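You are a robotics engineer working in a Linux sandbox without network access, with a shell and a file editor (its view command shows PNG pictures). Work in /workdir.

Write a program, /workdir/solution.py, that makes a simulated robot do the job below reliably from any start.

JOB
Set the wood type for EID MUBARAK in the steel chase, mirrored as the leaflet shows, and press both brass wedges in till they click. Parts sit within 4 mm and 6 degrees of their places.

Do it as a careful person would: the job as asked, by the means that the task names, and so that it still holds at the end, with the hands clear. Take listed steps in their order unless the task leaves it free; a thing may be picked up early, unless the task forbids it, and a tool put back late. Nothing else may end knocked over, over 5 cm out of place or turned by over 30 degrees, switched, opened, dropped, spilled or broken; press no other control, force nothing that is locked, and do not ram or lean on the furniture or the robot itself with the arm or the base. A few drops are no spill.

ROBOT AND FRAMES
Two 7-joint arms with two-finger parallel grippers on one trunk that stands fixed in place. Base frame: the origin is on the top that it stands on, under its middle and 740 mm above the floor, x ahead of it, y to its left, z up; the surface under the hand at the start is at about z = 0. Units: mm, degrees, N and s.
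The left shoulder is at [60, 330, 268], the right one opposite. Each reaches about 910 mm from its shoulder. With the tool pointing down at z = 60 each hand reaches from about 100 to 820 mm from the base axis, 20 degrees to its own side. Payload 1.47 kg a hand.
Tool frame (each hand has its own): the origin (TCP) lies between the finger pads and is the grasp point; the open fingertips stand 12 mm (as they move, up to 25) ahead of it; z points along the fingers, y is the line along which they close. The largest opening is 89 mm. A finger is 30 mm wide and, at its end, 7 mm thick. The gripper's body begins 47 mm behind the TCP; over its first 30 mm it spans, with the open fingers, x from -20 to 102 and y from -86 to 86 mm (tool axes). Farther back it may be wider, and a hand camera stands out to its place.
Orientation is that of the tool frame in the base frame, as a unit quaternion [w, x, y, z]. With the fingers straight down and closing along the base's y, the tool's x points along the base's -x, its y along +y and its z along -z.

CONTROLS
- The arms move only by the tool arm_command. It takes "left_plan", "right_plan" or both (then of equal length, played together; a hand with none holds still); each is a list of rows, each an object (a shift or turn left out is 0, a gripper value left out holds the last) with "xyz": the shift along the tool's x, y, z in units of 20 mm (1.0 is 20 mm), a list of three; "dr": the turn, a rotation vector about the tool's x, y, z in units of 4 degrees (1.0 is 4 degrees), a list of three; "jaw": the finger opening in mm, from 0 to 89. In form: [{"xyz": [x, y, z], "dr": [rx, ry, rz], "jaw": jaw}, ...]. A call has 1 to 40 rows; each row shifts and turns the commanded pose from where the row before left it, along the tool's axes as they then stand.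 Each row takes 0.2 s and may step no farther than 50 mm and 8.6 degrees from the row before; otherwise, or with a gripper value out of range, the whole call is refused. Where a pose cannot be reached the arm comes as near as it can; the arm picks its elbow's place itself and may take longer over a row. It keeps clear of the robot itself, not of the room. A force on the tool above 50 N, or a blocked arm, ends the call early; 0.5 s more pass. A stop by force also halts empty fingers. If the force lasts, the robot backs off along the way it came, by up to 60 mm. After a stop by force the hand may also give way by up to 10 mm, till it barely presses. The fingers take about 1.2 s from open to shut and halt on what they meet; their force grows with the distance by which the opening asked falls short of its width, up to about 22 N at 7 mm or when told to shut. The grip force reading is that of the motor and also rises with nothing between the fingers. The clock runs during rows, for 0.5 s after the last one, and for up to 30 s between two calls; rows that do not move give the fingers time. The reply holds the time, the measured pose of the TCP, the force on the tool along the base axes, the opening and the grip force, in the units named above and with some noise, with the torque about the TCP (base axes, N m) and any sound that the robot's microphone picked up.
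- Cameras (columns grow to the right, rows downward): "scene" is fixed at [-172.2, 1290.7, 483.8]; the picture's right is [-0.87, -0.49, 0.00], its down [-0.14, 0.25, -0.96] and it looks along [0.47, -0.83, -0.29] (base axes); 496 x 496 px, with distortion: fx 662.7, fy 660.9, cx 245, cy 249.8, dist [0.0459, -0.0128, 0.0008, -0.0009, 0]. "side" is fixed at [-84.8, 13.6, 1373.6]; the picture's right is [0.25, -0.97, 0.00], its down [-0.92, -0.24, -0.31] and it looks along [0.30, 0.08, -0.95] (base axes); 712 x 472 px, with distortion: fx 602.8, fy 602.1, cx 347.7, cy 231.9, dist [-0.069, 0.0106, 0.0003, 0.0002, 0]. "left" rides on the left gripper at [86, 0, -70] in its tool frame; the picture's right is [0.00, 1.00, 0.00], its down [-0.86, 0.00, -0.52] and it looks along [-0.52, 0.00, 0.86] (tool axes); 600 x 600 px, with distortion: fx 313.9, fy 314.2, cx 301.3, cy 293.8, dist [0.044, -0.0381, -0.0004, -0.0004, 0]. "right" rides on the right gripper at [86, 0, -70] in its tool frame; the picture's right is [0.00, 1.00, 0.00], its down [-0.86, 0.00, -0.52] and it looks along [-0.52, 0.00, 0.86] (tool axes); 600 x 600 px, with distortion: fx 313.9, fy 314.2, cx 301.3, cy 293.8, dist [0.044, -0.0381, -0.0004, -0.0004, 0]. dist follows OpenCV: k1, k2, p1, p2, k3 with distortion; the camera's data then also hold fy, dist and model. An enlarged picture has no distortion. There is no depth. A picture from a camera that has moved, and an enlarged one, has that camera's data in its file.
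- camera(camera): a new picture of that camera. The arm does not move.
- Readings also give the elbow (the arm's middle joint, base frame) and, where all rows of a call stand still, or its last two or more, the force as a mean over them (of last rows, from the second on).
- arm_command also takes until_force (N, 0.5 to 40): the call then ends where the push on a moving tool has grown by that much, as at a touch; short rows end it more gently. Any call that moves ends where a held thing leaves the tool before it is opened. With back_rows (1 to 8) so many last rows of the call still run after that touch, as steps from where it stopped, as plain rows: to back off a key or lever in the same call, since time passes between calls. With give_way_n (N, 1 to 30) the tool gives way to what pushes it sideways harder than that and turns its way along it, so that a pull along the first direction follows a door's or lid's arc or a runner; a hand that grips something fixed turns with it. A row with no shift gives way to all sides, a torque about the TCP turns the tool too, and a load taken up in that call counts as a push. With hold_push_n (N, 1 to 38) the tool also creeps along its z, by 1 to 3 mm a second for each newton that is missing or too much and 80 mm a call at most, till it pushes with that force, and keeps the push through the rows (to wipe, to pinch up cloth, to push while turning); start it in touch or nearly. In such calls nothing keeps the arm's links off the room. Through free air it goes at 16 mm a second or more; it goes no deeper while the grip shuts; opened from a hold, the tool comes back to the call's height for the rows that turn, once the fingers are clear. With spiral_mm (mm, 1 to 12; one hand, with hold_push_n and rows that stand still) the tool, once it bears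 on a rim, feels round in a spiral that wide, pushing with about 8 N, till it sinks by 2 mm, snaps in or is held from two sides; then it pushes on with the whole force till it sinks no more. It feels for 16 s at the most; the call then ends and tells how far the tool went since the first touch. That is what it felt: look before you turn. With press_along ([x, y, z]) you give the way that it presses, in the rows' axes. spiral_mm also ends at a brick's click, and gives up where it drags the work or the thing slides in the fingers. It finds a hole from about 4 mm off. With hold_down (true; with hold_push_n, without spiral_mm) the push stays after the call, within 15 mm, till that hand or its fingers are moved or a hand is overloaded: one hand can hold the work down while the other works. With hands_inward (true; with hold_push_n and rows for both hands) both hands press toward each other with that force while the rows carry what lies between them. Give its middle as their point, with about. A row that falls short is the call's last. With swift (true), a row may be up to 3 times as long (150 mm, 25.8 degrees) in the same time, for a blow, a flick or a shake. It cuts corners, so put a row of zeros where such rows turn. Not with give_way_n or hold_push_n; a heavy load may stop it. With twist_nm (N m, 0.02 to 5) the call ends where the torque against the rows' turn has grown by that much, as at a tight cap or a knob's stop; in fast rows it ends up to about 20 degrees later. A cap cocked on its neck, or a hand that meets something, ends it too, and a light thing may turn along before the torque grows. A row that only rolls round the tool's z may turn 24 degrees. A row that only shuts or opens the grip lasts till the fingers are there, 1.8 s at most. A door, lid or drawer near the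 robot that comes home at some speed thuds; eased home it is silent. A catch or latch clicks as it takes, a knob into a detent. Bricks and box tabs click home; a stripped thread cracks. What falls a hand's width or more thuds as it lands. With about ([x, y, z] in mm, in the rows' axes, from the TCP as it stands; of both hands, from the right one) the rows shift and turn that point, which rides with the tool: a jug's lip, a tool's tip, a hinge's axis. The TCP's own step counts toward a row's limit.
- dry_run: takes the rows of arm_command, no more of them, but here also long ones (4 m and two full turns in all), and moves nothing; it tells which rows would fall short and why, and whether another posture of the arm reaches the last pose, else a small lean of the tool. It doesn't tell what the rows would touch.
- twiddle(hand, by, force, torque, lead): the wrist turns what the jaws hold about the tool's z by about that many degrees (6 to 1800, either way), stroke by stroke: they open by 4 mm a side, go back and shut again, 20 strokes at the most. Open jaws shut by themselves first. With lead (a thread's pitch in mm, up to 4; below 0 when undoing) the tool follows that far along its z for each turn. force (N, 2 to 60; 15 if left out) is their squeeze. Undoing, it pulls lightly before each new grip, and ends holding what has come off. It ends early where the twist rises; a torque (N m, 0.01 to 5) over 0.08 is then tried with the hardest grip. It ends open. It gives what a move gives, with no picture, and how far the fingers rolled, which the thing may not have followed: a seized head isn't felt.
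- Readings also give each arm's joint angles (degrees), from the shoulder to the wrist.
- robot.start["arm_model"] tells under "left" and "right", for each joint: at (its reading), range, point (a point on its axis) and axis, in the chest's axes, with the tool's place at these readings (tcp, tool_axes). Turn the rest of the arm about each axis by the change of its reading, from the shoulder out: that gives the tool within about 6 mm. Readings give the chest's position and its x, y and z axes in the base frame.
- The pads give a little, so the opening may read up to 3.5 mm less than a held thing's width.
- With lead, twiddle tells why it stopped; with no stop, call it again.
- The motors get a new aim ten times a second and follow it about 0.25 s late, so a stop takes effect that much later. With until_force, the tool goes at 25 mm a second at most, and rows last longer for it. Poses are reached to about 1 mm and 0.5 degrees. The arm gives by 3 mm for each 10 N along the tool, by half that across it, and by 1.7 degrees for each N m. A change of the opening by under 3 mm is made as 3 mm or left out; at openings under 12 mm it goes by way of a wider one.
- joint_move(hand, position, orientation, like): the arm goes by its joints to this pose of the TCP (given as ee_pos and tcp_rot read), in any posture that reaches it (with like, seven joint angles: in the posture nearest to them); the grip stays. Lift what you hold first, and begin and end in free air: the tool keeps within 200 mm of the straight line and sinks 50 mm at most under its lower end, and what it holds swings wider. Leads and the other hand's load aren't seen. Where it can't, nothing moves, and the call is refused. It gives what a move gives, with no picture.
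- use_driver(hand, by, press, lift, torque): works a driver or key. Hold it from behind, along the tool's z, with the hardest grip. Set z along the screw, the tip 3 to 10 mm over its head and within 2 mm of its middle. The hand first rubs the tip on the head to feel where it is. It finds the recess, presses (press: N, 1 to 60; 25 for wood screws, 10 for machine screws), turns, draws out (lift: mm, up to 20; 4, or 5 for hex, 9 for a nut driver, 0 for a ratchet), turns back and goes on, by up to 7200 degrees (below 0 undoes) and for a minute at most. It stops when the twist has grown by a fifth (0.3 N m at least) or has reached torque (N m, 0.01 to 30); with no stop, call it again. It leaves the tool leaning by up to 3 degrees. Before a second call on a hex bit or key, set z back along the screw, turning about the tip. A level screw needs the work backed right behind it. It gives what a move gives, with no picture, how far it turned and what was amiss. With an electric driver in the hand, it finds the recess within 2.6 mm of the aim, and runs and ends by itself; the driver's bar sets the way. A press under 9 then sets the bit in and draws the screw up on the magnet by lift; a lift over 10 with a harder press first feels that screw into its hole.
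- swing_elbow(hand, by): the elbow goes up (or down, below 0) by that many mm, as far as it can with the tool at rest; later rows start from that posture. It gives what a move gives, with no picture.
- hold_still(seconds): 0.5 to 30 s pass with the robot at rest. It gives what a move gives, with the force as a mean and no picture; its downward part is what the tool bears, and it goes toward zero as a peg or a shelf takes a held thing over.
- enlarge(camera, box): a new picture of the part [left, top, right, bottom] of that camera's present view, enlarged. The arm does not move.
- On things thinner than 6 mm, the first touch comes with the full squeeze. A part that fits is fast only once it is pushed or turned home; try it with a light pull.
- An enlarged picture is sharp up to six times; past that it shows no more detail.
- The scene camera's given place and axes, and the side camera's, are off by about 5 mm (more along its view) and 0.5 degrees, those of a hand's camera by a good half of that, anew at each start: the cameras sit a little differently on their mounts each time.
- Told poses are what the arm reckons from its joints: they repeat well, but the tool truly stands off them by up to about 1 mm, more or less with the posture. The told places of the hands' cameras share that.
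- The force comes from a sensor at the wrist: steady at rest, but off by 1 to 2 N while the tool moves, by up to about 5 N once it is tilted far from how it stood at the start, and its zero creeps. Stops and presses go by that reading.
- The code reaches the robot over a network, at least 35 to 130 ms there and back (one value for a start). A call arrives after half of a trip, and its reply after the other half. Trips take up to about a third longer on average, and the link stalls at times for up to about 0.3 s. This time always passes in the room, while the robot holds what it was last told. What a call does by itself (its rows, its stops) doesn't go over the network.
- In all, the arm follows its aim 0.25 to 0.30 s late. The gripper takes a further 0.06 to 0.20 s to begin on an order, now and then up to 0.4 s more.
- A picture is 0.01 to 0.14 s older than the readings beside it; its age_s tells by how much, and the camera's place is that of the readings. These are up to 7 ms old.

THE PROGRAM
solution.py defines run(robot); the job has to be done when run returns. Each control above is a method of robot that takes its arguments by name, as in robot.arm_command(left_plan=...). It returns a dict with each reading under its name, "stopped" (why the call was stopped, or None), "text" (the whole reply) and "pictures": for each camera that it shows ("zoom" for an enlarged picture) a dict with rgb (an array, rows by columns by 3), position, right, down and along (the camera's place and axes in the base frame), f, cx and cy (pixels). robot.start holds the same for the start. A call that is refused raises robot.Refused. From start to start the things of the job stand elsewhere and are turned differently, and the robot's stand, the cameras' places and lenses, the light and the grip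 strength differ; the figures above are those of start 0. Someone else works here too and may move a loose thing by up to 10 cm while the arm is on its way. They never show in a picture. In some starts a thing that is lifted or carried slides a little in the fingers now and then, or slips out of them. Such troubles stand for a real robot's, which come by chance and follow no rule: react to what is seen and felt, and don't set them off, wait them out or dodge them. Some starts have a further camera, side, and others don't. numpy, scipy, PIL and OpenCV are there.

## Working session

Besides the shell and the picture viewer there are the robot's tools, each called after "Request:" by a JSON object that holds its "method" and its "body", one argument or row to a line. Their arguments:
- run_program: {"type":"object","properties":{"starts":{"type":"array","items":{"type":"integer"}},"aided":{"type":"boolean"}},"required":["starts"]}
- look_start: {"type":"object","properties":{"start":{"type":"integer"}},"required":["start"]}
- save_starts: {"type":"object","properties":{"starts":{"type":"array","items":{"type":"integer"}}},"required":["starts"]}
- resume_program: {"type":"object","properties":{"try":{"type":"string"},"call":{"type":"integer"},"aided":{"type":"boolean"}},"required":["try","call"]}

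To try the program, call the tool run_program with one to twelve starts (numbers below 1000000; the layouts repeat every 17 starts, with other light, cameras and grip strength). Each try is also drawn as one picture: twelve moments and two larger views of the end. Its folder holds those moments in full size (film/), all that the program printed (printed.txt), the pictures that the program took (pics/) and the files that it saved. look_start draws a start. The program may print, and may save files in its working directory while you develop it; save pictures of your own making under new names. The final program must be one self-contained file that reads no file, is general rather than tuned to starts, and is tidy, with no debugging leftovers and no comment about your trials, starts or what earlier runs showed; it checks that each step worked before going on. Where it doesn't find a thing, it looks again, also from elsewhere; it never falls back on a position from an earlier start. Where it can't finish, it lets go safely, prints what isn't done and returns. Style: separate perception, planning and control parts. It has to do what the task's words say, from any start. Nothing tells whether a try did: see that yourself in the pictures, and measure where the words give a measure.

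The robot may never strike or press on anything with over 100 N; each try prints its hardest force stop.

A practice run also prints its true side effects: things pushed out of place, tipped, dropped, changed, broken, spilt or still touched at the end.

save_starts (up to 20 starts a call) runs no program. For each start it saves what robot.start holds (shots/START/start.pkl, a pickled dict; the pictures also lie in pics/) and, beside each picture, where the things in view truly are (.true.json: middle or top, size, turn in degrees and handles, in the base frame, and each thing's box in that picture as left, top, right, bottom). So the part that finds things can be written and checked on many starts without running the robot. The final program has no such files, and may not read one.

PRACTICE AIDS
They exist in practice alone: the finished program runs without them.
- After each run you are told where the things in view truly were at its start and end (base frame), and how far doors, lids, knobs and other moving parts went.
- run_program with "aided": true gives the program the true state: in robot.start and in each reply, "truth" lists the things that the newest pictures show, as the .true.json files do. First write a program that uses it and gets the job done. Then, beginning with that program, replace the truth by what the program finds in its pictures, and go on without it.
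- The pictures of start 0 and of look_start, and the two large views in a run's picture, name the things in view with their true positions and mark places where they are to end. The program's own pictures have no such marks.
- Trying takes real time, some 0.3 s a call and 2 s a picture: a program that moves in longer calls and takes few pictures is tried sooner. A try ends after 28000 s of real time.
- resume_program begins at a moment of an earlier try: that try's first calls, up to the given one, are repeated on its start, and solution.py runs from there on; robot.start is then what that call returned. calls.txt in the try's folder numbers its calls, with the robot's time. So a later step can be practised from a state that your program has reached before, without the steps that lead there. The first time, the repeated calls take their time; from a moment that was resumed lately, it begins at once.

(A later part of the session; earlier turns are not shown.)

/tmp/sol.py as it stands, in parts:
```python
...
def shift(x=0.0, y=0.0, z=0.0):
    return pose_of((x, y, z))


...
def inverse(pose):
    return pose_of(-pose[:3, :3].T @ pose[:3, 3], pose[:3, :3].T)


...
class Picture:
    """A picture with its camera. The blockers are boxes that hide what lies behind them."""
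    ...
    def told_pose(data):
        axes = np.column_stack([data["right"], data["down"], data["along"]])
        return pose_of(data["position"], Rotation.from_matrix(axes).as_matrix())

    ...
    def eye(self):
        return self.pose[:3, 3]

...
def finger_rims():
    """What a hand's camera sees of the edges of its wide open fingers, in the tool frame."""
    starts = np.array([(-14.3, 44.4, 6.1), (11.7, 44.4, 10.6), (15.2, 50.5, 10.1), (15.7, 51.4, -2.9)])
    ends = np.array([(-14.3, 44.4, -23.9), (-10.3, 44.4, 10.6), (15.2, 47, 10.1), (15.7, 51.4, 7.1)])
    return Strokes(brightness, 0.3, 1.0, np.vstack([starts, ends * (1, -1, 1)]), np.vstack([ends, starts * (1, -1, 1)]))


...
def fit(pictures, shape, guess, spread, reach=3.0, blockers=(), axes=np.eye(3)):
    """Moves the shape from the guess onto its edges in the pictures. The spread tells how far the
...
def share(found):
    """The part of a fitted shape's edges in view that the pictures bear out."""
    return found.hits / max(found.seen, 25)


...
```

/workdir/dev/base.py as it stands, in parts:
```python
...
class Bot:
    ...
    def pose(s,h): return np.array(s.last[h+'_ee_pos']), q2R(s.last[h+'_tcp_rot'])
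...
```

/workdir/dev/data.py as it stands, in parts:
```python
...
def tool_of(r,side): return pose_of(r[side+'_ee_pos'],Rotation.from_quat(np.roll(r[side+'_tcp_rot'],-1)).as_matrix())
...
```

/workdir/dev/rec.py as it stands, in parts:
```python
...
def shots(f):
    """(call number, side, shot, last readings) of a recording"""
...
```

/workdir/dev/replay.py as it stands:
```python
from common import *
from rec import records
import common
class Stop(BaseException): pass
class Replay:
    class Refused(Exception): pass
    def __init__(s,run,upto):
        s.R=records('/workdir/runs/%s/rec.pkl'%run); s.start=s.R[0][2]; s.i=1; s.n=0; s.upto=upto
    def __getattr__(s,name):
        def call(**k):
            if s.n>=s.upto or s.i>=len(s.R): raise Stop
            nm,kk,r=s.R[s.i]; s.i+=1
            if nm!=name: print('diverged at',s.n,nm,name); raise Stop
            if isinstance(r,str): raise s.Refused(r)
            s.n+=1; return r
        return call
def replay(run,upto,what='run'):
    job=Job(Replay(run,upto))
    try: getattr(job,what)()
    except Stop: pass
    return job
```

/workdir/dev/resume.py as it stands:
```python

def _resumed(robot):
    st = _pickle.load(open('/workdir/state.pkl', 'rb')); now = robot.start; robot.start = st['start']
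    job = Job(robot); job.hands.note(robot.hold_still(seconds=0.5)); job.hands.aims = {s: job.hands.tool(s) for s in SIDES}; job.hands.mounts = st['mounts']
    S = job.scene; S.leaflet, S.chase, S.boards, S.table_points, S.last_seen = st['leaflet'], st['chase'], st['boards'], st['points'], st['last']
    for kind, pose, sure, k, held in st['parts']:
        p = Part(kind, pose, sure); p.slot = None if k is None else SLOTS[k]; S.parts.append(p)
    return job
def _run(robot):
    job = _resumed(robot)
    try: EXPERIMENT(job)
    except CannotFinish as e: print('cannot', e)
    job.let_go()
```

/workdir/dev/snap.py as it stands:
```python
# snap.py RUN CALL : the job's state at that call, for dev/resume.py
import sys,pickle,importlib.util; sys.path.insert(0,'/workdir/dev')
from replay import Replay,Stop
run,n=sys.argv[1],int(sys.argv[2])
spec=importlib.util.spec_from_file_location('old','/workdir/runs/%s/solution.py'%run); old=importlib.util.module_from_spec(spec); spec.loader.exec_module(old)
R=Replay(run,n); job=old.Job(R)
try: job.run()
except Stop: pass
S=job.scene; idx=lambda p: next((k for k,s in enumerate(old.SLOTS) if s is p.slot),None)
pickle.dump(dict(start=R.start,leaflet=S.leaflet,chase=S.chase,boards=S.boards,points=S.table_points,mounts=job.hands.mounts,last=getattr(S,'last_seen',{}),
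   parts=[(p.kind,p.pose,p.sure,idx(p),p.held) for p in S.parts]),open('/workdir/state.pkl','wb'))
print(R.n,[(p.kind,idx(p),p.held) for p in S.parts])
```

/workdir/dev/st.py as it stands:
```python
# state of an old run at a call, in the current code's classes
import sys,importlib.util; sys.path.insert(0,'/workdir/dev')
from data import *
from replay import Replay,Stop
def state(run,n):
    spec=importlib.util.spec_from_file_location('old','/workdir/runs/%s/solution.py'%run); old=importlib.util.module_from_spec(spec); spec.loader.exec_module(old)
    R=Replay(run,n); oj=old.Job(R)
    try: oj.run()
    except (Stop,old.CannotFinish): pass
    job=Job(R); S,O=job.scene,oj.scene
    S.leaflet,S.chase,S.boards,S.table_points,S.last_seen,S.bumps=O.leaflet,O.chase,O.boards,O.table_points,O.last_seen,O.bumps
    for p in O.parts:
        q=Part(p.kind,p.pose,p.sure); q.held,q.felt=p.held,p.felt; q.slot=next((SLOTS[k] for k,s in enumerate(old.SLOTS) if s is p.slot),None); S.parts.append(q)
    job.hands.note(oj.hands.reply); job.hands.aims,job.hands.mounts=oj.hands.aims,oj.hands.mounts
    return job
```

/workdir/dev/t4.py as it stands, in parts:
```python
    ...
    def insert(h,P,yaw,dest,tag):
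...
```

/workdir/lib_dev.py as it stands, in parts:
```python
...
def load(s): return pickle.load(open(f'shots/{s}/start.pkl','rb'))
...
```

```bash
cd /workdir && cat src/00_head.py src/30_control.py
```

```text
"""Sets the mirrored wood type for EID MUBARAK in the chase and locks both lines with the wedges.

The file has five parts: the shapes of the things, perception, planning, control and the job.
Units are mm, degrees, N and s. A pose is a 4 x 4 matrix, in the base frame unless said otherwise.
"""
import copy
import heapq
import itertools
from collections import namedtuple

import cv2
import numpy as np
from scipy.spatial import ConvexHull, Delaunay
from scipy.spatial.transform import Rotation

# ======================================================================================
# Geometry, and the shapes of the things
# ======================================================================================

X, Y, Z = np.eye(3)
Box = namedtuple("Box", "pose half")


def unit(v):
    return v / np.maximum(np.linalg.norm(v, axis=-1, keepdims=True), 1e-9)


def dot(a, b):
    return np.sum(a * b, -1)


def swing(axis, a, b):
    """The angle about an axis that takes a to b."""
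    return np.degrees(np.arctan2(dot(axis, np.cross(a, b)), dot(a, b) - dot(a, axis) * dot(b, axis)))


def pose_of(place=(0, 0, 0), axes=np.eye(3)):
    pose = np.eye(4)
    pose[:3, :3], pose[:3, 3] = axes, place
    return pose


def shift(x=0.0, y=0.0, z=0.0):
    return pose_of((x, y, z))


def turn(axis, angle):
    return pose_of(axes=Rotation.from_rotvec(np.multiply(axis, angle), degrees=True).as_matrix())


def flat(x, y, z, yaw):
    return shift(x, y, z) @ turn(Z, yaw)


def inverse(pose):
    return pose_of(-pose[:3, :3].T @ pose[:3, 3], pose[:3, :3].T)


def apply(pose, points):
    return np.asarray(points) @ pose[:3, :3].T + pose[:3, 3]


def turn_vector(axes):
    return Rotation.from_matrix(axes[..., :3, :3]).as_rotvec(degrees=True)


def distance(a, b):
    return float(np.linalg.norm(a[:3, 3] - b[:3, 3]))


def angle_between(a, b):
    return float(np.linalg.norm(turn_vector(a[:3, :3].T @ b[:3, :3])))


def yaw_of(pose):
    return float(np.degrees(np.arctan2(pose[1, 0], pose[0, 0])))


def grid(*axes):
    return np.stack(np.meshgrid(*axes, indexing="ij"), -1).astype(float)


def corners(box):
    return apply(box.pose, grid(*[(-1, 1)] * 3).reshape(-1, 3) * box.half)


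def box_distance(box, points):
    """Distance of points from a box; below zero inside it."""
    over = np.abs((points - box.pose[:3, 3]) @ box.pose[:3, :3]) - box.half
    return np.linalg.norm(np.maximum(over, 0), axis=-1) + np.minimum(over.max(-1), 0)


def rectangle(half_x, half_y, y=0.0):
    return [(half_x, y - half_y), (half_x, y + half_y), (-half_x, y + half_y), (-half_x, y - half_y)]


def arc(x, radius, start, end):
    return [(x + radius * np.cos(a), radius * np.sin(a)) for a in np.radians(np.linspace(start, end, 21))]


def mirror_x(half):
    return half + [(-x, y) for x, y in half[::-1] if x]


def mirror_y(half):
    return half + [(x, -y) for x, y in half[::-1] if y]


# The raised faces of the type as they are to be seen from above: an outline, then its holes.
GLYPHS = {
    "crescent": [arc(-1.8, 14.6, -129, 129) + arc(-8.1, 11.6, 104, -104)[1:-1]],
    "star": [mirror_x([(0, 13.9), (4.2, 4.2), (14.7, 3.1), (6.8, -3.8), (9.1, -14.1), (0, -8.7)])],
    "E": [[(-9.5, 15), (9.5, 15), (9.5, -15), (-9.5, -15), (-9.5, -9.8), (4.3, -9.8), (4.3, -2), (-5.3, -2),
           (-5.3, 3.2), (4.3, 3.2), (4.3, 9.8), (-9.5, 9.8)]],
    "I": [rectangle(2.6, 15)],
    "D": [mirror_y([(11.5, 15), (-1.3, 15), (-5.3, 13.8), (-8.8, 10.2), (-10.9, 5.3), (-11.5, 0)]),
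          mirror_y([(6.3, 9.8), (-0.3, 9.8), (-2.3, 9.3), (-4.4, 7.2), (-5.7, 4), (-6.3, 0)])],
    "M": [mirror_x([(0, -1.3), (10.9, 15), (16, 15), (16, -15), (10.8, -15), (10.8, 5), (0, -10.9)])],
    "U": [mirror_x([(0, -9.8), (3.2, -9), (5, -7.7), (6.5, -5.7), (7.1, -3.2), (7.1, 15), (12.3, 15),
                    (12.3, -3.9), (11.4, -8.1), (8.5, -12), (4.7, -14.2), (0, -15)])],
    "B": [[(10.7, 15), (1, 15), (-2.6, 14.4), (-5.8, 12.6), (-8.1, 9.8), (-8.8, 6.1), (-8.1, 3.3), (-6.9, 1.5),
           (-8.1, 0.4), (-10.2, -2.8), (-10.7, -6.1), (-10, -9.5), (-7.6, -12.5), (-4.2, -14.4), (0.4, -15),
           (10.7, -15)],
          [(5.5, -1.9), (5.5, -9.8), (-0.4, -9.8), (-2.8, -9.3), (-5.1, -7.2), (-5.4, -5.5), (-4, -3), (-0.8, -1.8)],
          [(5.5, 9.8), (5.5, 3.4), (1.3, 3.3), (-2.3, 4.5), (-3.4, 6.4), (-2.1, 8.8), (1.3, 9.8)]],
    "A": [mirror_x([(3.1, 15), (13.5, -13), (13.5, -15), (8.7, -15), (6.1, -8.6)]), mirror_x([(0, 8), (4.2, -3.3)])],
    "R": [[(11.3, 15), (-0.1, 15), (-3.5, 14.4), (-6.8, 12.6), (-9.2, 9.7), (-10.2, 5.6), (-9.4, 2.4), (-6.9, -0.9),
           (-3.8, -3.1), (-11.2, -12.6), (-11.2, -15), (-6.3, -15), (2.7, -3.5), (6, -3.5), (6, -15), (11.3, -15)],
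          [(6, 9.8), (6, 1.8), (0.2, 1.8), (-2.4, 2.5), (-4.6, 4.7), (-4.8, 6.1), (-3.4, 8.5), (0.2, 9.8)]],
    "K": [[(-11.6, 15), (-12.7, 13.5), (-0.8, 1.9), (-12.7, -12.5), (-12.7, -15), (-7.7, -15), (3.3, -2.1),
           (7.6, -5.9), (7.6, -15), (12.8, -15), (12.8, 15), (7.6, 15), (7.6, 1.8), (-6.7, 15)]],
}
RELIEF = 2.0
WIDTHS = {"crescent": 31.0, "E": 22.0, "I": 13.0, "D": 26.0, "star": 33.0, "M": 34.7, "U": 27.5, "B": 24.5,
          "A": 30.0, "R": 25.0, "K": 28.4, "wedge": 15.0}
HALF = {kind: np.array([width / 2, 17.0, 10.5 if kind == "wedge" else 11.5]) for kind, width in WIDTHS.items()}
WEDGE_CORNERS = np.array([(side * x, y, z) for side in (-1, 1) for y in (-16.65, 16.65)
                          for x, z in ((7.3, 10.15), (7.3, -3.4), (4.85, -10.15))])

# The chase's frame lies on the table under its middle; x runs along the lines, toward their beginning.
CHASE_HALF = np.array([130.0, 68.0, 7.5])
CHASE_BED = (118.6, 56.3)
CHASE_FLOOR, CHASE_TOP = 5.0, 15.0
SLOT_HALF_WIDTH, CHAMFER = 17.6, 1.0
Line = namedtuple("Line", "y half_length kinds")
LINES = (Line(28.0, 71.1, ("crescent", "E", "I", "D", "star", "wedge")),
         Line(-28.0, 109.2, ("M", "U", "B", "A", "R", "A", "K", "wedge")))

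Slot = namedtuple("Slot", "kind line pose")


def slots_of(line):
    """The places of a line's parts in the chase's frame, from its beginning on."""
    widths = np.array([WIDTHS[kind] for kind in line.kinds])
    gap = (2 * line.half_length - widths.sum()) / (len(widths) + 1)
    middles = line.half_length - np.cumsum(widths + gap) + widths / 2
    return [Slot(kind, line, shift(x, line.y, CHASE_FLOOR + HALF[kind][2])) for kind, x in zip(line.kinds, middles)]


SLOTS = [slot for line in LINES for slot in slots_of(line)]
CHASE_WALLS = [Box(shift(x, y, CHASE_TOP / 2), np.array([half_x, half_y, CHASE_TOP / 2]) - CHAMFER / 2)
               for line in LINES for side in (-1, 1)
               for x, y, half_x, half_y in ((0, line.y + side * (SLOT_HALF_WIDTH + 10), CHASE_HALF[0], 10),
                                            (side * (line.half_length + 10), line.y, 10, 20))]

BOARD_HALF = np.array([130.0, 67.5, 4.0])

# The leaflet's frame lies at the middle of its foot; the sheet leans back toward y.
LEAFLET_SIZE, LEAFLET_LEAN = (420.0, 310.0), 30.0
# Its print: left, right, bottom, top, and the brightness against the paper's.
LEAFLET_PRINT = ((-185, 185, 282, 300, 0.65), (-188, -82, 196, 245, 0.3), (-58, 62, 22, 88, 0.3),
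                 (75, 195, 19, 83, 0.3), (-66, 50, 192, 238, 0.55), (78, 200, 190, 238, 0.55),
                 (-172, -67, 98, 146, 0.55), (-66, 32, 110, 163, 0.55), (82, 188, 107, 162, 0.55),
                 (-150, -67, 15, 82, 0.55))


# ======================================================================================
# Control
# ======================================================================================

class Hands:
    """The two arms with their grippers and cameras. Moves give the reason for a stop, or None."""

    def __init__(self, robot):
        self.robot = robot
        self.postures, self.sounds = {}, []
        self.note(robot.start, at_rest=True)
        self.aims = {side: self.tool(side) for side in SIDES}
        self.lenses = {side: robot.start["pictures"][side] for side in SIDES}
        self.told_mounts = {side: inverse(self.tool(side)) @ Picture.told_pose(self.lenses[side]) for side in SIDES}
        self.mounts = dict(self.told_mounts)

    def note(self, reply, at_rest=False):
        self.reply, self.at_rest = reply, at_rest
        self.postures.update({side: np.array(reply[side + "_joint angles"]) for side in SIDES})
        if reply.get("heard"):
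            self.sounds.append(str(reply["heard"]))
        return reply.get("stopped")

    def tool(self, side):
        quaternion = np.roll(self.reply[side + "_tcp_rot"], -1)
        return pose_of(self.reply[side + "_ee_pos"], Rotation.from_quat(quaternion).as_matrix())

    def opening(self, side):
        return self.reply[side + "_opening"]

    def is_pushing(self, side):
        return np.linalg.norm(self.reply[side + "_contact_force"]) > 3

    def holds(self, side, width):
        return -4.5 < self.opening(side) - width < 2.5

    def calibrate(self, side, shots):
        """Finds the camera's true place on its hand from the open fingers in its pictures."""
        pictures = [Picture(shot, self.told_mounts[side]) for shot in shots]
        found = fit(pictures, finger_rims(), np.eye(4), (4, 4, 4, 0.02, 0.02, 0.02), 6.0)
        if share(found) > 0.7:
            self.mounts[side] = shift(*-found.pose[:3, 3]) @ self.told_mounts[side]
        return share(found) > 0.7

    def come_to_rest(self):
        if not self.at_rest:
            self.note(self.robot.hold_still(seconds=0.6), at_rest=True)

    def shoot(self, camera):
        self.come_to_rest()
        return self.robot.camera(camera=camera)["pictures"][camera]

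    def as_picture(self, side, shot):
        tool = self.tool(side)
        return Picture(shot, tool @ self.mounts[side], hand_boxes(tool, self.opening(side)))

    def picture(self, side, middle=None, radius=None):
        """A picture from a hand's camera: all that it sees, or enlarged to this radius round a point."""
        if middle is None:
            return self.as_picture(side, self.shoot(side))
        self.come_to_rest()
        view = Picture(self.lenses[side], self.tool(side) @ self.mounts[side])
        half = int(np.clip(radius / view.pixel_size(middle), 50, view.size.min() / 2))
        column, row = np.clip(view.project(middle), half, view.size - half).astype(int).tolist()
        reply = self.robot.enlarge(camera=side, box=[column - half, row - half, column + half, row + half])
        return self.as_picture(side, reply["pictures"]["zoom"])

    def rows(self, side, poses):
        rows, last = [], self.aims[side]
        for pose in poses:
            for stage in between(last, pose, 45):
                change, last = inverse(last) @ stage, stage
                rows.append({"xyz": (change[:3, 3] / 20).tolist(), "dr": (turn_vector(change) / 4).tolist()})
        return rows

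    def shortfall(self, side, poses):
        """What the robot says against going through the poses; empty if it can."""
        reply = self.robot.dry_run(**{side + "_plan": self.rows(side, poses)[:40]})
        return " ".join(str(reply[key]) for key in reply if "fall short" in key)

    def follow(self, side, poses, jaw=None, until_force=None):
        way, rows = [self.aims[side], *poses], self.rows(side, poses)
        if jaw is not None:
            rows[0]["jaw"] = float(jaw)
        options = {} if until_force is None else {"until_force": until_force}
        stop = None
        while rows and not stop:
            stop = self.note(self.robot.arm_command(**{side + "_plan": rows[:40]}, **options))
            rows = rows[40:]
        tool = self.tool(side)
        is_off = distance(tool, way[-1]) > 3 or angle_between(tool, way[-1]) > 2.5
        if stop and "row's line" in stop:
            stages = [way[0]] + [stage for ends in zip(way, way[1:]) for stage in between(*ends, 0.25)]
            self.aims[side] = min(stages, key=lambda stage: distance(stage, tool))
        elif stop or is_off and not (until_force and self.is_pushing(side)):
            self.aims[side] = tool
        else:
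            self.aims[side] = way[-1]
        return stop or ("fell short" if is_off else None)

    def feel_round(self, side, push, radius):
        """Presses a held part down and feels round in a spiral until it sinks."""
        down = -self.aims[side][2, :3]
        self.note(self.robot.arm_command(**{side + "_plan": [{}, {}]}, hold_push_n=push, spiral_mm=radius,
                                         press_along=down.tolist()))
        self.aims[side] = self.tool(side)

    def joint_move(self, side, pose, posture):
        quaternion = np.roll(Rotation.from_matrix(pose[:3, :3]).as_quat(), 1)
        try:
            stop = self.note(self.robot.joint_move(hand=side, position=pose[:3, 3].tolist(),
                                                   orientation=quaternion.tolist(), like=posture.tolist()))
        except self.robot.Refused:
            return "refused"
        arrived = not stop and distance(self.tool(side), pose) < 3
        self.aims[side] = pose if arrived else self.tool(side)
        return None if arrived else stop or "fell short"

    def set_jaw(self, side, opening):
        row = {"jaw": float(np.clip(opening, 0, FULL_OPENING))}
        return self.note(self.robot.arm_command(**{side + "_plan": [row]}))
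```

```bash
cd /workdir && grep -n -i "calib" runs/032_start91/log.txt | head; cat dev/wrap.py | head -80; for d in runs/03[12]_start*; do echo $d $(grep -c "spiral\|sank" $d/log.txt) $(grep -i "calibrate" $d/log.txt | awk '{print $NF}' | tr '\n' ' '); done
```

```text
2:   0    0.0     < calibrate left [{'position': array([350.8, 150.8, 348. ]), 'right': array([-0.0011,  1.    ,  0.0022]), 'd] => False [0.0s] 
3:   0    0.0     < calibrate right [{'position': array([ 319.4, -222.6,  361.1]), 'right': array([1.e-04, 1.e+00, 5.e-04]), 'd] => True [0.0s] 


# ---------------- development wrapper ----------------
import pickle as _pickle, time as _time, traceback as _tb, zlib as _zlib, os as _os
_LOG = [None]; _T = [0.0, 0]
def _show(p): return '(%.1f %.1f %.1f yaw %.1f tilt %.1f)' % (*p[:3, 3], yaw_of(p), np.degrees(np.arccos(np.clip(p[2, 2], -1, 1))))
def _fmt(a):
    if isinstance(a, Part): return '%s%s%s' % (a.kind, '' if a.sure else '?', _show(a.pose))
    if isinstance(a, Step): return 'Step(%.1f %s %s final=%s g=%s open %.0f goal %s)' % (a.cost, a.side, a.key[1], a.final, np.round(a.grasp.pose[:3, 3], 1), a.grasp.opening, _show(a.goal))
    if isinstance(a, Slot): return 'slot:' + a.kind
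    if isinstance(a, Picture): return 'pic'
    if isinstance(a, np.ndarray):
        if a.shape == (4, 4): return _show(a)
        return str(np.round(a, 1).tolist()) if a.size <= 7 else 'arr%s' % (a.shape,)
    if isinstance(a, (list, tuple)): return '[%s]' % ' '.join(map(_fmt, a)) if len(a) <= 4 else 'list%d' % len(a)
    if callable(a): return 'fn'
    if isinstance(a, float): return '%.2f' % a
    return str(a)[:90]
def log(*a):
    if _LOG[0]: _LOG[0].write('%4d %6.1f %s\n' % (_T[1], _T[0], ' '.join(x if isinstance(x, str) else _fmt(x) for x in a))); _LOG[0].flush()
_depth = [0]
def _trace(cls, name, before=False):
    f = getattr(cls, name)
    def g(self, *a, **k):
        if before: log('  ' * _depth[0] + '> ' + name, *a)
        t = _time.process_time(); _depth[0] += 1
        try: r = f(self, *a, **k)
        finally: _depth[0] -= 1
        log('  ' * _depth[0] + '< ' + name, *a, '=>', r, '[%.1fs]' % (_time.process_time() - t), _show(self.chase) if name == 'follow_chase' and r else '')
        return r
    setattr(cls, name, g)
for _n in ('fill', 'press', 'take_step', 'survey', 'study_wedge', 'study_block', 'look_round', 'search', 'put_aside', 'check', 'find', 'find_parts', 'is_fast'):
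    if hasattr(Job, _n): _trace(Job, _n, True)
for _c, _ns in ((Job, ('pick', 'put', 'lower', 'work_in', 'travel', 'carry', 'find_leaflet')), (Planner, ('next_step', 'clearing')), (Hands, ('calibrate',)),
                (Scene, ('follow_chase', 'follow_part', 'identify', 'find_taper', 'follow_held', 'misfit', 'find_tumbled', 'find_bare', 'find_glyph', 'forget'))):
    for _n in _ns:
        if hasattr(_c, _n): _trace(_c, _n)
class _Recorder:
    def __init__(s, robot, out):
        s._r, s._f = robot, out and open(out, 'wb'); s.start, s.Refused = robot.start, robot.Refused
        s._save(('start', {}, robot.start))
    def _save(s, item):
        if s._f: _pickle.dump(_zlib.compress(_pickle.dumps(item), 1), s._f); s._f.flush()
    def __getattr__(s, name):
        def call(**k):
            try: r = getattr(s._r, name)(**k)
            except s.Refused as e:
                log('    REFUSED', name, str(e)[:300]); s._save((name, k, str(e))); raise
            _T[0] = r.get('t', _T[0]); _T[1] += 1; s._save((name, k, r))
            side = k.get('hand') or ('left' if 'left_plan' in k else 'right')
            if name in ('arm_command', 'joint_move'):
                rows = k.get(side + '_plan', [])
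                log('      .', name[:3], side, 'n=%d' % len(rows), 'jaw=%s' % rows[0]['jaw'] if rows and 'jaw' in rows[0] else '', str(r[side + '_ee_pos']), 'o=%s' % r[side + '_opening'],
                    'F', str(r[side + '_contact_force']), 'q', str([round(x) for x in r[side + '_joint angles']]), 'STOP ' + str(r['stopped'])[:110] if r.get('stopped') else '', 'HEARD ' + str(r['heard']) if r.get('heard') else '')
            elif name == 'dry_run':
                if any('short' in x for x in r): log('      . dry', r['text'][:400])
            else: log('      .', name, str(k))
            return r
        return call
_run = run
def run(robot, out='rec.pkl', logname='log.txt'):
    _LOG[0] = open(logname, 'w'); _T[:] = 0.0, 0; t = _time.time()
    try: _run(_Recorder(robot, out))
    except Exception:
        log(_tb.format_exc()); print(_tb.format_exc()[-700:])
    print('sim %.0f s, real %.0f s, %d calls' % (_T[0], _time.time() - t, _T[1]))
runs/031_start78 0 [0.0s] [0.0s]
runs/031_start79 0 [0.0s] [0.0s]
runs/031_start80 0 [0.0s] [0.0s]
runs/031_start81 0 [0.0s] [0.0s]
runs/031_start82 0 [0.0s] [0.0s]
runs/031_start83 1 [0.0s] [0.0s]
runs/031_start84 0 [0.0s] [0.0s]
runs/031_start85 0 [0.0s] [0.0s]
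runs/031_start86 1 [0.0s] [0.0s]
runs/031_start87 0 [0.0s] [0.0s]
runs/031_start88 0 [0.0s] [0.0s]
runs/031_start89 0 [0.0s] [0.0s]
runs/032_start104 0 [0.0s] [0.0s]
runs/032_start80 0 [0.0s] [0.0s]
runs/032_start83 0 [0.0s] [0.0s]
runs/032_start90 0 [0.0s] [0.0s]
runs/032_start91 4 [0.0s] [0.0s]
runs/032_start92 0 [0.0s] [0.0s]
runs/032_start93 0 [0.0s] [0.0s]
runs/032_start94 1 [0.0s] [0.0s]
runs/032_start95 0 [0.0s] [0.0s]
runs/032_start96 0 [0.0s] [0.0s]
runs/032_start98 0 [0.0s] [0.0s]
runs/032_start99 1 [0.0s] [0.0s]
```

```bash
cd /workdir && for d in runs/02[4-9]_start* runs/03[012]_start*; do [ -f $d/log.txt ] && echo $d $(grep "< calibrate" $d/log.txt | awk '{print $(NF-1)}' | tr '\n' ' '); done | grep False; ls runs | grep -c "02[4-9]_\|03[012]_"; cat src/10_perception.py
```

```text
runs/032_start91 False True
75


# ======================================================================================
# Perception
# ======================================================================================

def brightness(rgb):
    return np.log(rgb.sum(-1) + 30)


def yellowness(rgb):
    return (rgb[..., 1] - rgb[..., 2]) / (rgb[..., 1] + rgb[..., 2] + 12)


def brassiness(rgb):
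    """High on brass, also where it shines white."""
    return yellowness(rgb) + 0.006 * np.maximum(rgb[..., :2].min(-1) - 215, 0)


def warmth(rgb):
    """High on wood, nil on steel and felt."""
    return (rgb[..., 0] - rgb[..., 2]) / (rgb[..., 0] + rgb[..., 2] + 12)


def redness(rgb):
    return (rgb[..., 0] - rgb[..., 1]) / (rgb[..., 0] + rgb[..., 1] + 12)


def woodiness(rgb):
    return np.log(np.maximum(rgb[..., 0] + rgb[..., 1] - 1.3 * rgb[..., 2], 0) + 25)


class Picture:
    """A picture with its camera. The blockers are boxes that hide what lies behind them."""

    def __init__(self, data, pose=None, blockers=()):
        self.rgb = data["rgb"].astype(np.float32)
        self.pose = self.told_pose(data) if pose is None else pose
        self.focal = np.array([data["f"], data.get("fy", data["f"])])
        self.centre = np.array([data["cx"], data["cy"]])
        self.dist = data.get("dist", np.zeros(5))
        self.size = np.array(self.rgb.shape[1::-1])
        self.blockers = list(blockers)

    @staticmethod
    def told_pose(data):
        axes = np.column_stack([data["right"], data["down"], data["along"]])
        return pose_of(data["position"], Rotation.from_matrix(axes).as_matrix())

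    @property
    def eye(self):
        return self.pose[:3, 3]

    def project(self, points):
        local = (points - self.eye) @ self.pose[:3, :3]
        depth = np.maximum(local[..., 2], 1e-3)
        x, y = local[..., 0] / depth, local[..., 1] / depth
        k1, k2, p1, p2, _ = self.dist
        r2 = np.minimum(x * x + y * y, 2.0)
        k = 1 + r2 * (k1 + k2 * r2)
        bent = np.stack([x * k + 2 * p1 * x * y + p2 * r2, y * k + 2 * p2 * x * y + p1 * r2], -1)
        return np.clip(bent * self.focal + self.centre, -1e4, 1e4)

    def sees(self, points, blockers=()):
        pixels = self.project(points)
        seen = ((pixels > 1) & (pixels < self.size - 2)).all(-1)
        for box in self.blockers + list(blockers):
            seen[seen] = ~hides(box, self.eye, points[seen])
        return seen

    def colours(self, points, blur=0.0):
        """The colours seen at a two-dimensional array of points."""
        pixels = self.project(points).astype(np.float32)
        rgb = cv2.GaussianBlur(self.rgb, (0, 0), blur) if blur > 0.4 else self.rgb
        return cv2.remap(rgb, pixels, None, cv2.INTER_LINEAR, borderMode=cv2.BORDER_REPLICATE)

    def pixel_size(self, point):
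        return max(abs((point - self.eye) @ self.pose[:3, 2]), 30) / self.focal[0]


def hides(box, eye, points):
    """Whether the box lies between the eye and each of the points."""
    start = (eye - box.pose[:3, 3]) @ box.pose[:3, :3]
    way = (points - eye) @ box.pose[:3, :3] + 1e-9
    a, b = (-box.half - start) / way, (box.half - start) / way
    return np.maximum(np.minimum(a, b).max(-1), 0) < np.minimum(np.maximum(a, b).min(-1), 1)


# ---- Fitting the edges of a shape to pictures ----

def along_outline(outline, spacing, solid_inside=True):
    """Points and tangents round a polygon, running so that the solid is on their left."""
    a = np.array(outline, float)
    b = np.roll(a, -1, 0)
    if ((a[:, 0] * b[:, 1] - a[:, 1] * b[:, 0]).sum() > 0) != solid_inside:
        a, b = b, a
    return along_edges(np.pad(a, ((0, 0), (0, 1))), np.pad(b, ((0, 0), (0, 1))), spacing)


def along_edges(starts, ends, spacing):
    counts = np.maximum(np.round(np.linalg.norm(ends - starts, axis=1) / spacing), 1).astype(int)
    points = [a + np.outer((np.arange(n) + 0.75) / (n + 0.5), b - a) for a, b, n in zip(starts, ends, counts)]
    return np.vstack(points), np.repeat(unit(ends - starts), counts, 0)


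class Walls:
    """Upright walls between two colours. Each has an outline, whether the solid lies inside that, the
    profile (outward, z) of its side, and 1 if the colour's measure rises away from the solid, else -1."""

    def __init__(self, measure, step, spacing, walls):
        self.measure, self.step = measure, step
        rims, tangents, signs = [], [], []
        for outline, solid_inside, profile, sign in walls:
            points, tangent = along_outline(outline, spacing, solid_inside)
            profile = list(profile) + [profile[0]] * (3 - len(profile))
            rims.append(np.stack([points + out * np.cross(tangent, Z) + z * Z for out, z in profile], 1))
            tangents.append(tangent)
            signs.append(np.full(len(points), sign))
        self.rims, self.tangents, self.signs = map(np.concatenate, (rims, tangents, signs))

    def edges(self, eye):
        """Of each wall, the rim that bounds the solid as seen from the eye."""
        rays = unit(self.rims - eye)
        outward = np.cross(rays[:, 0], self.tangents)
        outermost = np.einsum("nki,ni->nk", rays, outward).argmax(1)
        return self.rims[np.arange(len(rays)), outermost], self.tangents, self.signs


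def wood_of(kind):
    return Box(shift(z=-RELIEF / 2), HALF[kind] - RELIEF / 2 * Z)


class Glyph(Walls):
    """A block's raised glyph, as far as it is seen against the block's own wood and not edge-on."""

    def __init__(self, kind):
        top = HALF[kind][2]
        super().__init__(woodiness, 0.3, 1.5, [(outline, k == 0, [(0, top), (0, top - RELIEF)], 1)
                                               for k, outline in enumerate(GLYPHS[kind])])
        self.wood = wood_of(kind)

    def edges(self, eye):
        points, tangents, signs = super().edges(eye)
        beside = points + 0.8 * unit(np.cross(points - eye, tangents))
        backed = hides(self.wood, eye, 2 * beside - eye) & (unit(eye - points)[:, 2] > 0.17)
        return points[backed], tangents[backed], signs[backed]


class Facets:
    """The outline of a convex body and, without a measure, also the sharp creases between its faces.
    With a measure, that of the body's colour is higher than that of its surroundings."""

    def __init__(self, measure, step, spacing, vertices):
        self.measure, self.step, self.spacing = measure, step, spacing
        self.planes = np.unique(ConvexHull(vertices).equations.round(4), axis=0)
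        on = np.abs(vertices @ self.planes[:, :3].T + self.planes[:, 3]) < 0.01
        pairs = [[a, b] for a, b in itertools.combinations(range(len(vertices)), 2) if np.sum(on[a] & on[b]) == 2]
        self.ends = vertices[pairs]
        self.faces = np.array([np.flatnonzero(on[a] & on[b]) for a, b in pairs])
        self.sharp = dot(*np.swapaxes(self.planes[self.faces, :3], 0, 1)) < 0.8

    def edges(self, eye):
        facing = ((self.planes[:, :3] @ eye + self.planes[:, 3]) / np.linalg.norm(eye))[self.faces]
        creases = (facing > 0.06).all(1) & self.sharp & (self.measure is None)
        starts, ends = np.swapaxes(self.ends[((facing > 0).sum(1) == 1) | creases], 0, 1)
        across = np.cross(unit(starts - eye), unit(ends - starts))
        points, tangents = along_edges(starts, ends, self.spacing / np.linalg.norm(across, axis=1).clip(0.05))
        return points, tangents, -np.sign(dot(np.cross(points - eye, tangents), points))


class Block(Facets):
    """The edges of a block's wood and the rim of its glyph. Any change of colour counts, so it also
    serves where the ink shines."""

    def __init__(self, kind):
        super().__init__(None, 0.06, 1.5, corners(wood_of(kind)))
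        rims = [along_outline(outline, 1.5) for outline in GLYPHS[kind]]
        self.rim, self.tangents = map(np.concatenate, zip(*rims))
        self.rim += HALF[kind] * Z

    def edges(self, eye):
        points, tangents, _ = super().edges(eye)
        if unit(eye - self.rim[0])[2] > 0.25:
            points, tangents = np.vstack([points, self.rim]), np.vstack([tangents, self.tangents])
        return points, tangents, np.ones(len(points))


class Strokes:
    """Straight edges, with the solid on their left. Without a measure, any change of colour counts."""

    def __init__(self, measure, step, spacing, starts, ends):
        self.measure, self.step = measure, step
        self.points, self.tangents = along_edges(np.array(starts, float), np.array(ends, float), spacing)

    def edges(self, eye):
        return self.points, self.tangents, np.ones(len(self.points))


def face_rim(kind):
    """The edges of the wooden face that a block's glyph stands on."""
    rim = np.array([(x, y, HALF[kind][2] - RELIEF) for x, y in rectangle(*HALF[kind][:2])])
    return Strokes(None, 0.05, 1.5, rim, np.roll(rim, -1, 0))


def finger_rims():
    """What a hand's camera sees of the edges of its wide open fingers, in the tool frame."""
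    starts = np.array([(-14.3, 44.4, 6.1), (11.7, 44.4, 10.6), (15.2, 50.5, 10.1), (15.7, 51.4, -2.9)])
    ends = np.array([(-14.3, 44.4, -23.9), (-10.3, 44.4, 10.6), (15.2, 47, 10.1), (15.7, 51.4, 7.1)])
    return Strokes(brightness, 0.3, 1.0, np.vstack([starts, ends * (1, -1, 1)]), np.vstack([ends, starts * (1, -1, 1)]))


SHAPES = {kind: Glyph(kind) for kind in GLYPHS}
SHAPES["wedge"] = Facets(None, 0.05, 1.0, WEDGE_CORNERS)
SECOND_SHAPES = {kind: Block(kind) for kind in GLYPHS}
SECOND_SHAPES["wedge"] = Facets(brassiness, 0.2, 1.0, WEDGE_CORNERS)
BARE_SHAPES = {kind: Facets(None, 0.06, 1.5, corners(wood_of(kind))) for kind in GLYPHS}
SHAPES["board"] = Walls(warmth, 0.1, 8, [(rectangle(*BOARD_HALF[:2]), True, [(0, 8)], 1)])
SHAPES["chase"] = Walls(warmth, 0.1, 3.5, [
    (rectangle(*CHASE_HALF[:2]), True, [(0, CHASE_TOP), (0, 0)], 1),
    (rectangle(*CHASE_BED), True, [(0, CHASE_TOP)], -1),
    *[(rectangle(line.half_length, SLOT_HALF_WIDTH, line.y), False,
       [(-CHAMFER, CHASE_TOP), (0, CHASE_TOP - CHAMFER), (0, CHASE_FLOOR)], -1) for line in LINES]])

Fit = namedtuple("Fit", "pose hits seen error weakest firmness")
Edges = namedtuple("Edges", "points normals offsets weights glare")
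# How far a guess may be off along and about x, y and z.
LEVEL = (30, 30, 0.4, 0.1, 0.1, 30)
NEAR_LEVEL = (30, 30, 1.0, 0.3, 0.3, 30)
LEANING = (30, 30, 1.0, 15, 15, 30)
FREE = (30, 30, 8, 15, 15, 30)
IN_SLOT = (1.5, 1.0, 1.5, 0.5, 0.7, 0.7)
GLARE_SPREAD = 0.3


def edges_in_view(picture, shape, pose, blockers):
    points, tangents, signs = shape.edges(apply(inverse(pose), picture.eye))
    points, tangents = apply(pose, points), tangents @ pose[:3, :3].T
    seen = picture.sees(points, blockers)
    return points[seen], tangents[seen], unit(np.cross(points - picture.eye, tangents))[seen], signs[seen]


def contrast_of(shape, signs, before, after):
    """How well colours on the two sides of edge points suit the shape; 1 or more is well."""
    if shape.measure:
        return signs[:, None] * (shape.measure(after) - shape.measure(before)) / shape.step
    return np.linalg.norm(np.log((after + 10) / (before + 10)), axis=-1) / 2 / shape.step


def slide(picture, shape, pose, reach, blockers):
    """The pose, shifted level to where the picture shows most of the shape's edges."""
    points, _, normals, signs = edges_in_view(picture, shape, pose, blockers)
    if not len(points):
        return pose
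    offsets = grid(*[np.linspace(-reach, reach, 21)] * 2, [0]).reshape(-1, 3)
    before, after = (picture.colours((points + side * normals)[:, None] + offsets) for side in (-0.7, 0.7))
    scores = np.tanh(contrast_of(shape, signs, before, after).clip(0) / 2).mean(0)
    return shift(*offsets[np.argmax(scores - 0.004 * np.linalg.norm(offsets, axis=1))]) @ pose


def find_edges(picture, shape, pose, reach, blockers):
    """For the shape's edge points in view: how far across them the picture shows such an edge, how
    clearly, and how far a pixel's glare from its brighter side would shift it."""
    points, tangents, normals, signs = edges_in_view(picture, shape, pose, blockers)
    if not len(points):
        return Edges(points, normals, *np.zeros((3, 0)))
    pixel = picture.pixel_size(pose[:3, 3])
    step = max(reach / 8, 0.55 * pixel)
    count = int(np.ceil(reach / step)) + 4
    across = points[:, None] + normals[:, None] * (np.arange(-count, count + 1) * step)[:, None]
    rgb = sum(picture.colours(across + tangents[:, None] * side) for side in (-0.4, 0, 0.4)) / 3
    before, after = (rgb[:, :-6] + rgb[:, 1:-5]) / 2, (rgb[:, 5:-1] + rgb[:, 6:]) / 2
    contrast = contrast_of(shape, signs, before, after)
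    slope = np.linalg.norm(rgb[:, 4:-2] - rgb[:, 2:-4] + (rgb[:, 5:-1] - rgb[:, 1:-5]) / 2, axis=-1)
    response = slope * np.clip(contrast, 0, 1)
    places = np.arange(3 - count, count - 2) * step
    best = (response * np.exp(-0.5 * (places / max(reach, 2 * step)) ** 2))[:, 1:-1].argmax(1) + 1
    rows = np.arange(len(best))
    a, b, c = (response[rows, best + k] for k in (-1, 0, 1))
    offsets = places[best] + step * np.clip((a - c) / np.minimum(2 * (a - 2 * b + c), -1e-6), -1, 1)
    glare = pixel * np.tanh(2 * (brightness(before) - brightness(after))[rows, best])
    return Edges(points, normals, offsets, np.clip(2 * contrast[rows, best] - 0.5, 0, 1), glare)


def fit(pictures, shape, guess, spread, reach=3.0, blockers=(), axes=np.eye(3)):
    """Moves the shape from the guess onto its edges in the pictures. The spread tells how far the
    guess may be off along and about the axes."""
    pose, stiffness = guess, np.r_[spread, GLARE_SPREAD] ** -2.0
    finest = max(0.6, 1.5 * min(picture.pixel_size(guess[:3, 3]) for picture in pictures))
    for span in [reach] * 2 + list(np.geomspace(max(reach, finest), finest, 5)[1:]) + [finest]:
        found = [find_edges(picture, shape, pose, span, blockers) for picture in pictures]
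        points, normals, offsets, weights, glare = map(np.concatenate, zip(*found))
        if weights.sum() < 8:
            return Fit(guess, 0.0, len(weights), finest, 0.0, 0.0)
        rows = np.column_stack([normals @ axes, np.radians(np.cross(points - pose[:3, 3], normals) @ axes), glare])
        so_far = np.r_[(pose[:3, 3] - guess[:3, 3]) @ axes, turn_vector(pose @ inverse(guess)) @ axes, 0]
        change = np.zeros(7)
        for _ in range(3):
            trust = weights / (1 + ((offsets - rows @ change) / (0.35 * span)) ** 2) ** 2 / (0.6 * span) ** 2
            change = np.linalg.solve((rows.T * trust) @ rows + np.diag(stiffness),
                                     (rows.T * trust) @ offsets - so_far * stiffness)
        pose = pose_of(pose[:3, 3] + axes @ change[:3], turn(axes @ change[3:6], 1)[:3, :3] @ pose[:3, :3])
    left = np.abs(offsets - rows @ change)
    hits = weights * np.exp(-(left / (0.75 * finest)) ** 4)
    grip = (normals[:, :2].T * hits) @ normals[:, :2]
    borne_out = np.linalg.solve(normals[:, :2].T @ normals[:, :2] + np.eye(2), grip + np.eye(2))
    return Fit(pose, float(hits.sum()), len(hits), float(np.mean(np.minimum(left + finest * (1 - weights), finest))),
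               float(np.linalg.eigvals(borne_out).real.min()), float(np.linalg.eigvalsh(grip)[0]))


def share(found):
    """The part of a fitted shape's edges in view that the pictures bear out."""
    return found.hits / max(found.seen, 25)


def merit(found):
    return found.hits - 1.5 * (found.seen - found.hits) - 2 * found.error * found.seen
```

```bash
cd /workdir && cat dev/data.py | head -60; ls runs/032_start91 runs/032_start91/pics | head -30
```

```text
import sys; sys.path.insert(0,'/workdir/dev')
from common import *; from rec import *
def tool_of(r,side): return pose_of(r[side+'_ee_pos'],Rotation.from_quat(np.roll(r[side+'_tcp_rot'],-1)).as_matrix())
def pictures(run):
    S=shots(f'runs/{run}/rec.pkl'); mounts={}; out=[]
    for n,side,shot,r in S:
        T=tool_of(r,side)
        if side not in mounts:
            told=inverse(T)@Picture.told_pose(shot); f=fit([Picture(shot,told)],finger_rims(),np.eye(4),(4,4,4,.02,.02,.02),6.0); mounts[side]=shift(*-f.pose[:3,3])@told
        P=Picture(shot,T@mounts[side],hand_boxes(T,r[side+'_opening'])); P.n,P.side,P.tool,P.run,P.open,P.zoom=n,side,T,run,r[side+'_opening'],'dist' not in shot; P.rgb=shot['rgb']; out.append(P)
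    return out
def crop(P,pose,items,r=35,sz=200):
    c=P.project(pose[:3,3]); h=r/P.pixel_size(pose[:3,3]); k=sz/(2*h)
    A=np.array([[k,0,sz/2-k*c[0]],[0,k,sz/2-k*c[1]]]); im=cv2.warpAffine(np.clip(P.rgb*1.3,0,255).astype(np.uint8),A,(sz,sz),flags=cv2.INTER_CUBIC)
    for shape,ps,col in items:
        p,_,_=shape.edges(apply(inverse(ps),P.eye)); p=apply(ps,p); p=p[P.sees(p)]
        for u in P.project(p)@A[:,:2].T+A[:,2]: cv2.circle(im,(int(u[0]*16),int(u[1]*16)),10,col,-1,cv2.LINE_AA,4)
    return im
def fl(P):
    Q=copy.copy(P); Q.rgb=P.rgb.astype(np.float32); return Q
RUNS=[('011_start0',0,['crescent']),('011_start5',5,['crescent','E','I'])]
runs/032_start91:
calls.txt
film
film.png
log.txt
pics
printed.txt
rec.pkl
solution.py

runs/032_start91/pics:
000_left.json
000_left.png
000_right.json
000_right.png
000_scene.json
000_scene.png
000_side.json
000_side.png
001_zoom.json
001_zoom.png
002_zoom.json
002_zoom.png
003_zoom.json
003_zoom.png
004_zoom.json
004_zoom.png
005_zoom.json
005_zoom.png
006_zoom.json
```

```bash
cd /workdir && cat > /tmp/cal.py <<'E'
import sys; sys.path.insert(0,'/workdir/dev')
from data import *
import glob
rows=[]
for d in sorted(glob.glob('runs/0[23][0-9]_start*')):
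    try: S=shots(d+'/rec.pkl')
    except Exception as e: continue
    seen=set()
    for n,side,shot,r in S:
        if side in seen or n>0: continue
        seen.add(side)
        T=tool_of(r,side); told=inverse(T)@Picture.told_pose(shot); P=Picture(shot,told)
        f=fit([P],finger_rims(),np.eye(4),(4,4,4,.02,.02,.02),6.0)
        rows.append((share(f),d,side,f.pose[:3,3].round(2)))
rows.sort(key=lambda r:r[0])
for r in rows[:12]: print(r)
print(len(rows), np.std([r[3] for r in rows],0), np.abs([r[3] for r in rows]).max(0))
E
timeout 550 python3 /tmp/cal.py
```

```text
(0.49707908774173054, 'runs/032_start91', 'left', array([-0.47, -0.59, -0.45]))
(0.7914592926676544, 'runs/031_start81', 'left', array([-0.07,  1.45,  4.15]))
(0.7986572239539361, 'runs/024_start35', 'right', array([ 0.2 , -1.69, -2.35]))
(0.803589528930543, 'runs/029_start59', 'right', array([0.02, 1.1 , 2.12]))
(0.804073239235754, 'runs/031_start87', 'right', array([-0.75,  1.2 ,  3.5 ]))
(0.8043001390035264, 'runs/030_start71', 'left', array([ 2.4 ,  1.93, -4.15]))
(0.8061571385057187, 'runs/031_start83', 'left', array([ 0.87, -0.08,  5.14]))
(0.8062633999154926, 'runs/032_start83', 'left', array([ 0.87, -0.08,  5.14]))
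(0.8091855836233283, 'runs/027_start49', 'left', array([ 0.79, -0.28,  0.86]))
(0.8217924591038875, 'runs/031_start78', 'right', array([ 1.01, -0.3 , -0.31]))
(0.822297909736624, 'runs/020_start27', 'left', array([ 2.15, -1.88,  4.46]))
(0.8231583656884378, 'runs/024_start39', 'left', array([-2.41,  1.46, -4.67]))
172 [2.13 1.87 3.17] [ 5.86  5.54 10.38]
```

View /workdir/runs/032_start91/pics/000_left.png

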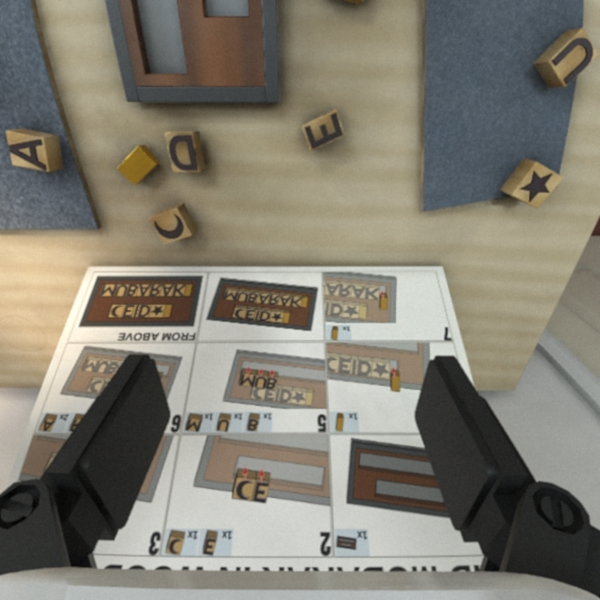

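```bash
cd /workdir && cat > /tmp/cal.py <<'E'
import sys,time; sys.path.insert(0,'/workdir/dev')
from data import *
import glob, pickle, os
if os.path.exists('/tmp/calpics.pkl'): PS=pickle.load(open('/tmp/calpics.pkl','rb'))
else:
  PS=[]
  for d in sorted(glob.glob('runs/0[23][0-9]_start*')):
    try: S=shots(d+'/rec.pkl')
    except Exception as e: continue
    seen=set()
    for n,side,shot,r in S:
        if side in seen or n>0: continue
        seen.add(side)
        T=tool_of(r,side); told=inverse(T)@Picture.told_pose(shot); PS.append((d,side,shot,told))
  pickle.dump(PS,open('/tmp/calpics.pkl','wb'))
rows=[]; t=time.time()
for d,side,shot,told in PS:
    P=Picture(shot,told)
    fs=[fit([P],finger_rims(),shift(*g),(4,4,4,.02,.02,.02),6.0) for g in [(0,0,0),*(3*np.eye(3)),*(-3*np.eye(3))]]
    f0=fs[0]; f=max(fs,key=merit)
    rows.append((share(f0),share(f),d,side,f0.pose[:3,3].round(2),f.pose[:3,3].round(2),np.linalg.norm((f.pose-f0.pose)[:3,3]), np.mean([share(x)>0.7 for x in fs])))
print(time.time()-t)
rows.sort(key=lambda r:-r[6])
for r in rows[:14]: print('%.2f %.2f'%r[:2],*r[2:6],'%.2f %.2f'%r[6:])
print(min(r[1] for r in rows), np.median([r[6] for r in rows]))
E
timeout 550 python3 /tmp/cal.py
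```

```text
7.263021945953369
0.50 0.87 runs/032_start91 left [-0.47 -0.59 -0.45] [ 3.02 -2.95 -4.46] 5.82 0.14
0.87 0.90 runs/027_start50 left [ 0.28  1.4  -2.59] [ 0.29  1.38 -1.88] 0.71 1.00
0.87 0.92 runs/024_start35 left [-1.32  1.14  0.09] [-1.36  1.12  0.45] 0.37 1.00
0.89 0.94 runs/032_start90 right [-0.27  0.62  0.2 ] [-0.28  0.64  0.48] 0.28 1.00
0.96 0.97 runs/023_start3 right [-2.51 -1.13  1.95] [-2.52 -1.13  2.23] 0.28 1.00
0.91 0.95 runs/027_start53 right [-0.59 -3.22  0.04] [-0.6  -3.21 -0.2 ] 0.24 1.00
0.98 0.98 runs/030_start67 left [-0.52 -1.34  4.23] [-0.5  -1.35  4.11] 0.11 1.00
0.92 0.94 runs/029_start60 right [ 0.91 -0.05  1.86] [ 0.9  -0.05  1.94] 0.08 1.00
0.96 0.97 runs/029_start61 left [-1.22 -0.6  -3.47] [-1.22 -0.61 -3.53] 0.07 1.00
0.98 0.98 runs/029_start65 left [1.73 0.88 0.66] [1.73 0.88 0.72] 0.06 1.00
0.98 0.98 runs/030_start65 left [1.73 0.88 0.66] [1.73 0.88 0.72] 0.06 1.00
0.95 0.96 runs/024_start42 left [ 5.86 -1.09 -2.98] [ 5.86 -1.07 -2.93] 0.06 1.00
0.92 0.93 runs/030_start70 left [-3.27 -3.38 -0.27] [-3.27 -3.36 -0.22] 0.05 1.00
0.94 0.95 runs/020_start20 left [-0.61 -2.23 -0.98] [-0.61 -2.22 -0.93] 0.05 1.00
0.7951936183687246 0.004428845761168403
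```

```bash
cd /workdir && cp -r src /tmp/src_032 && cat dev/ed.py && grep -n "calibrate\|shoot\|as_picture\|told_mounts" src/*.py dev/mock.py dev/resume.py dev/snap.py dev/st.py && grep -n "FULL_OPENING" src/*.py
```

```text
def rep(p,*pairs):
    p='/workdir/src/'+p if '/' not in p else p; s=open(p).read()
    for a,b in zip(pairs[::2],pairs[1::2]):
        if isinstance(a,tuple):
            i=s.index(a[0]); j=s.index(a[1],i+1) if a[1] else len(s); s=s[:i]+b+s[j:]
        else:
            assert s.count(a)==1,(s.count(a),a); s=s.replace(a,b)
    open(p,'w').write(s)
src/30_control.py:16:        self.told_mounts = {side: inverse(self.tool(side)) @ Picture.told_pose(self.lenses[side]) for side in SIDES}
src/30_control.py:17:        self.mounts = dict(self.told_mounts)
src/30_control.py:39:    def calibrate(self, side, shots):
src/30_control.py:41:        pictures = [Picture(shot, self.told_mounts[side]) for shot in shots]
src/30_control.py:44:            self.mounts[side] = shift(*-found.pose[:3, 3]) @ self.told_mounts[side]
src/30_control.py:51:    def shoot(self, camera):
src/30_control.py:55:    def as_picture(self, side, shot):
src/30_control.py:62:            return self.as_picture(side, self.shoot(side))
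src/30_control.py:68:        return self.as_picture(side, reply["pictures"]["zoom"])
src/40_job.py:183:                    taken[side].append(hands.shoot(side))
src/40_job.py:184:                hands.calibrate(side, taken[side])
src/40_job.py:185:                pictures.append(hands.as_picture(side, taken[side][-1]))
src/20_arm.py:9:FULL_OPENING = 88.8
src/21_space.py:43:    def __init__(self, arm, tall, low, balls, opening=FULL_OPENING, load=None):
src/22_steps.py:65:    def space(self, side, opening=FULL_OPENING, without=None, load=None, beside_parked=False):
src/30_control.py:122:        row = {"jaw": float(np.clip(opening, 0, FULL_OPENING))}
```

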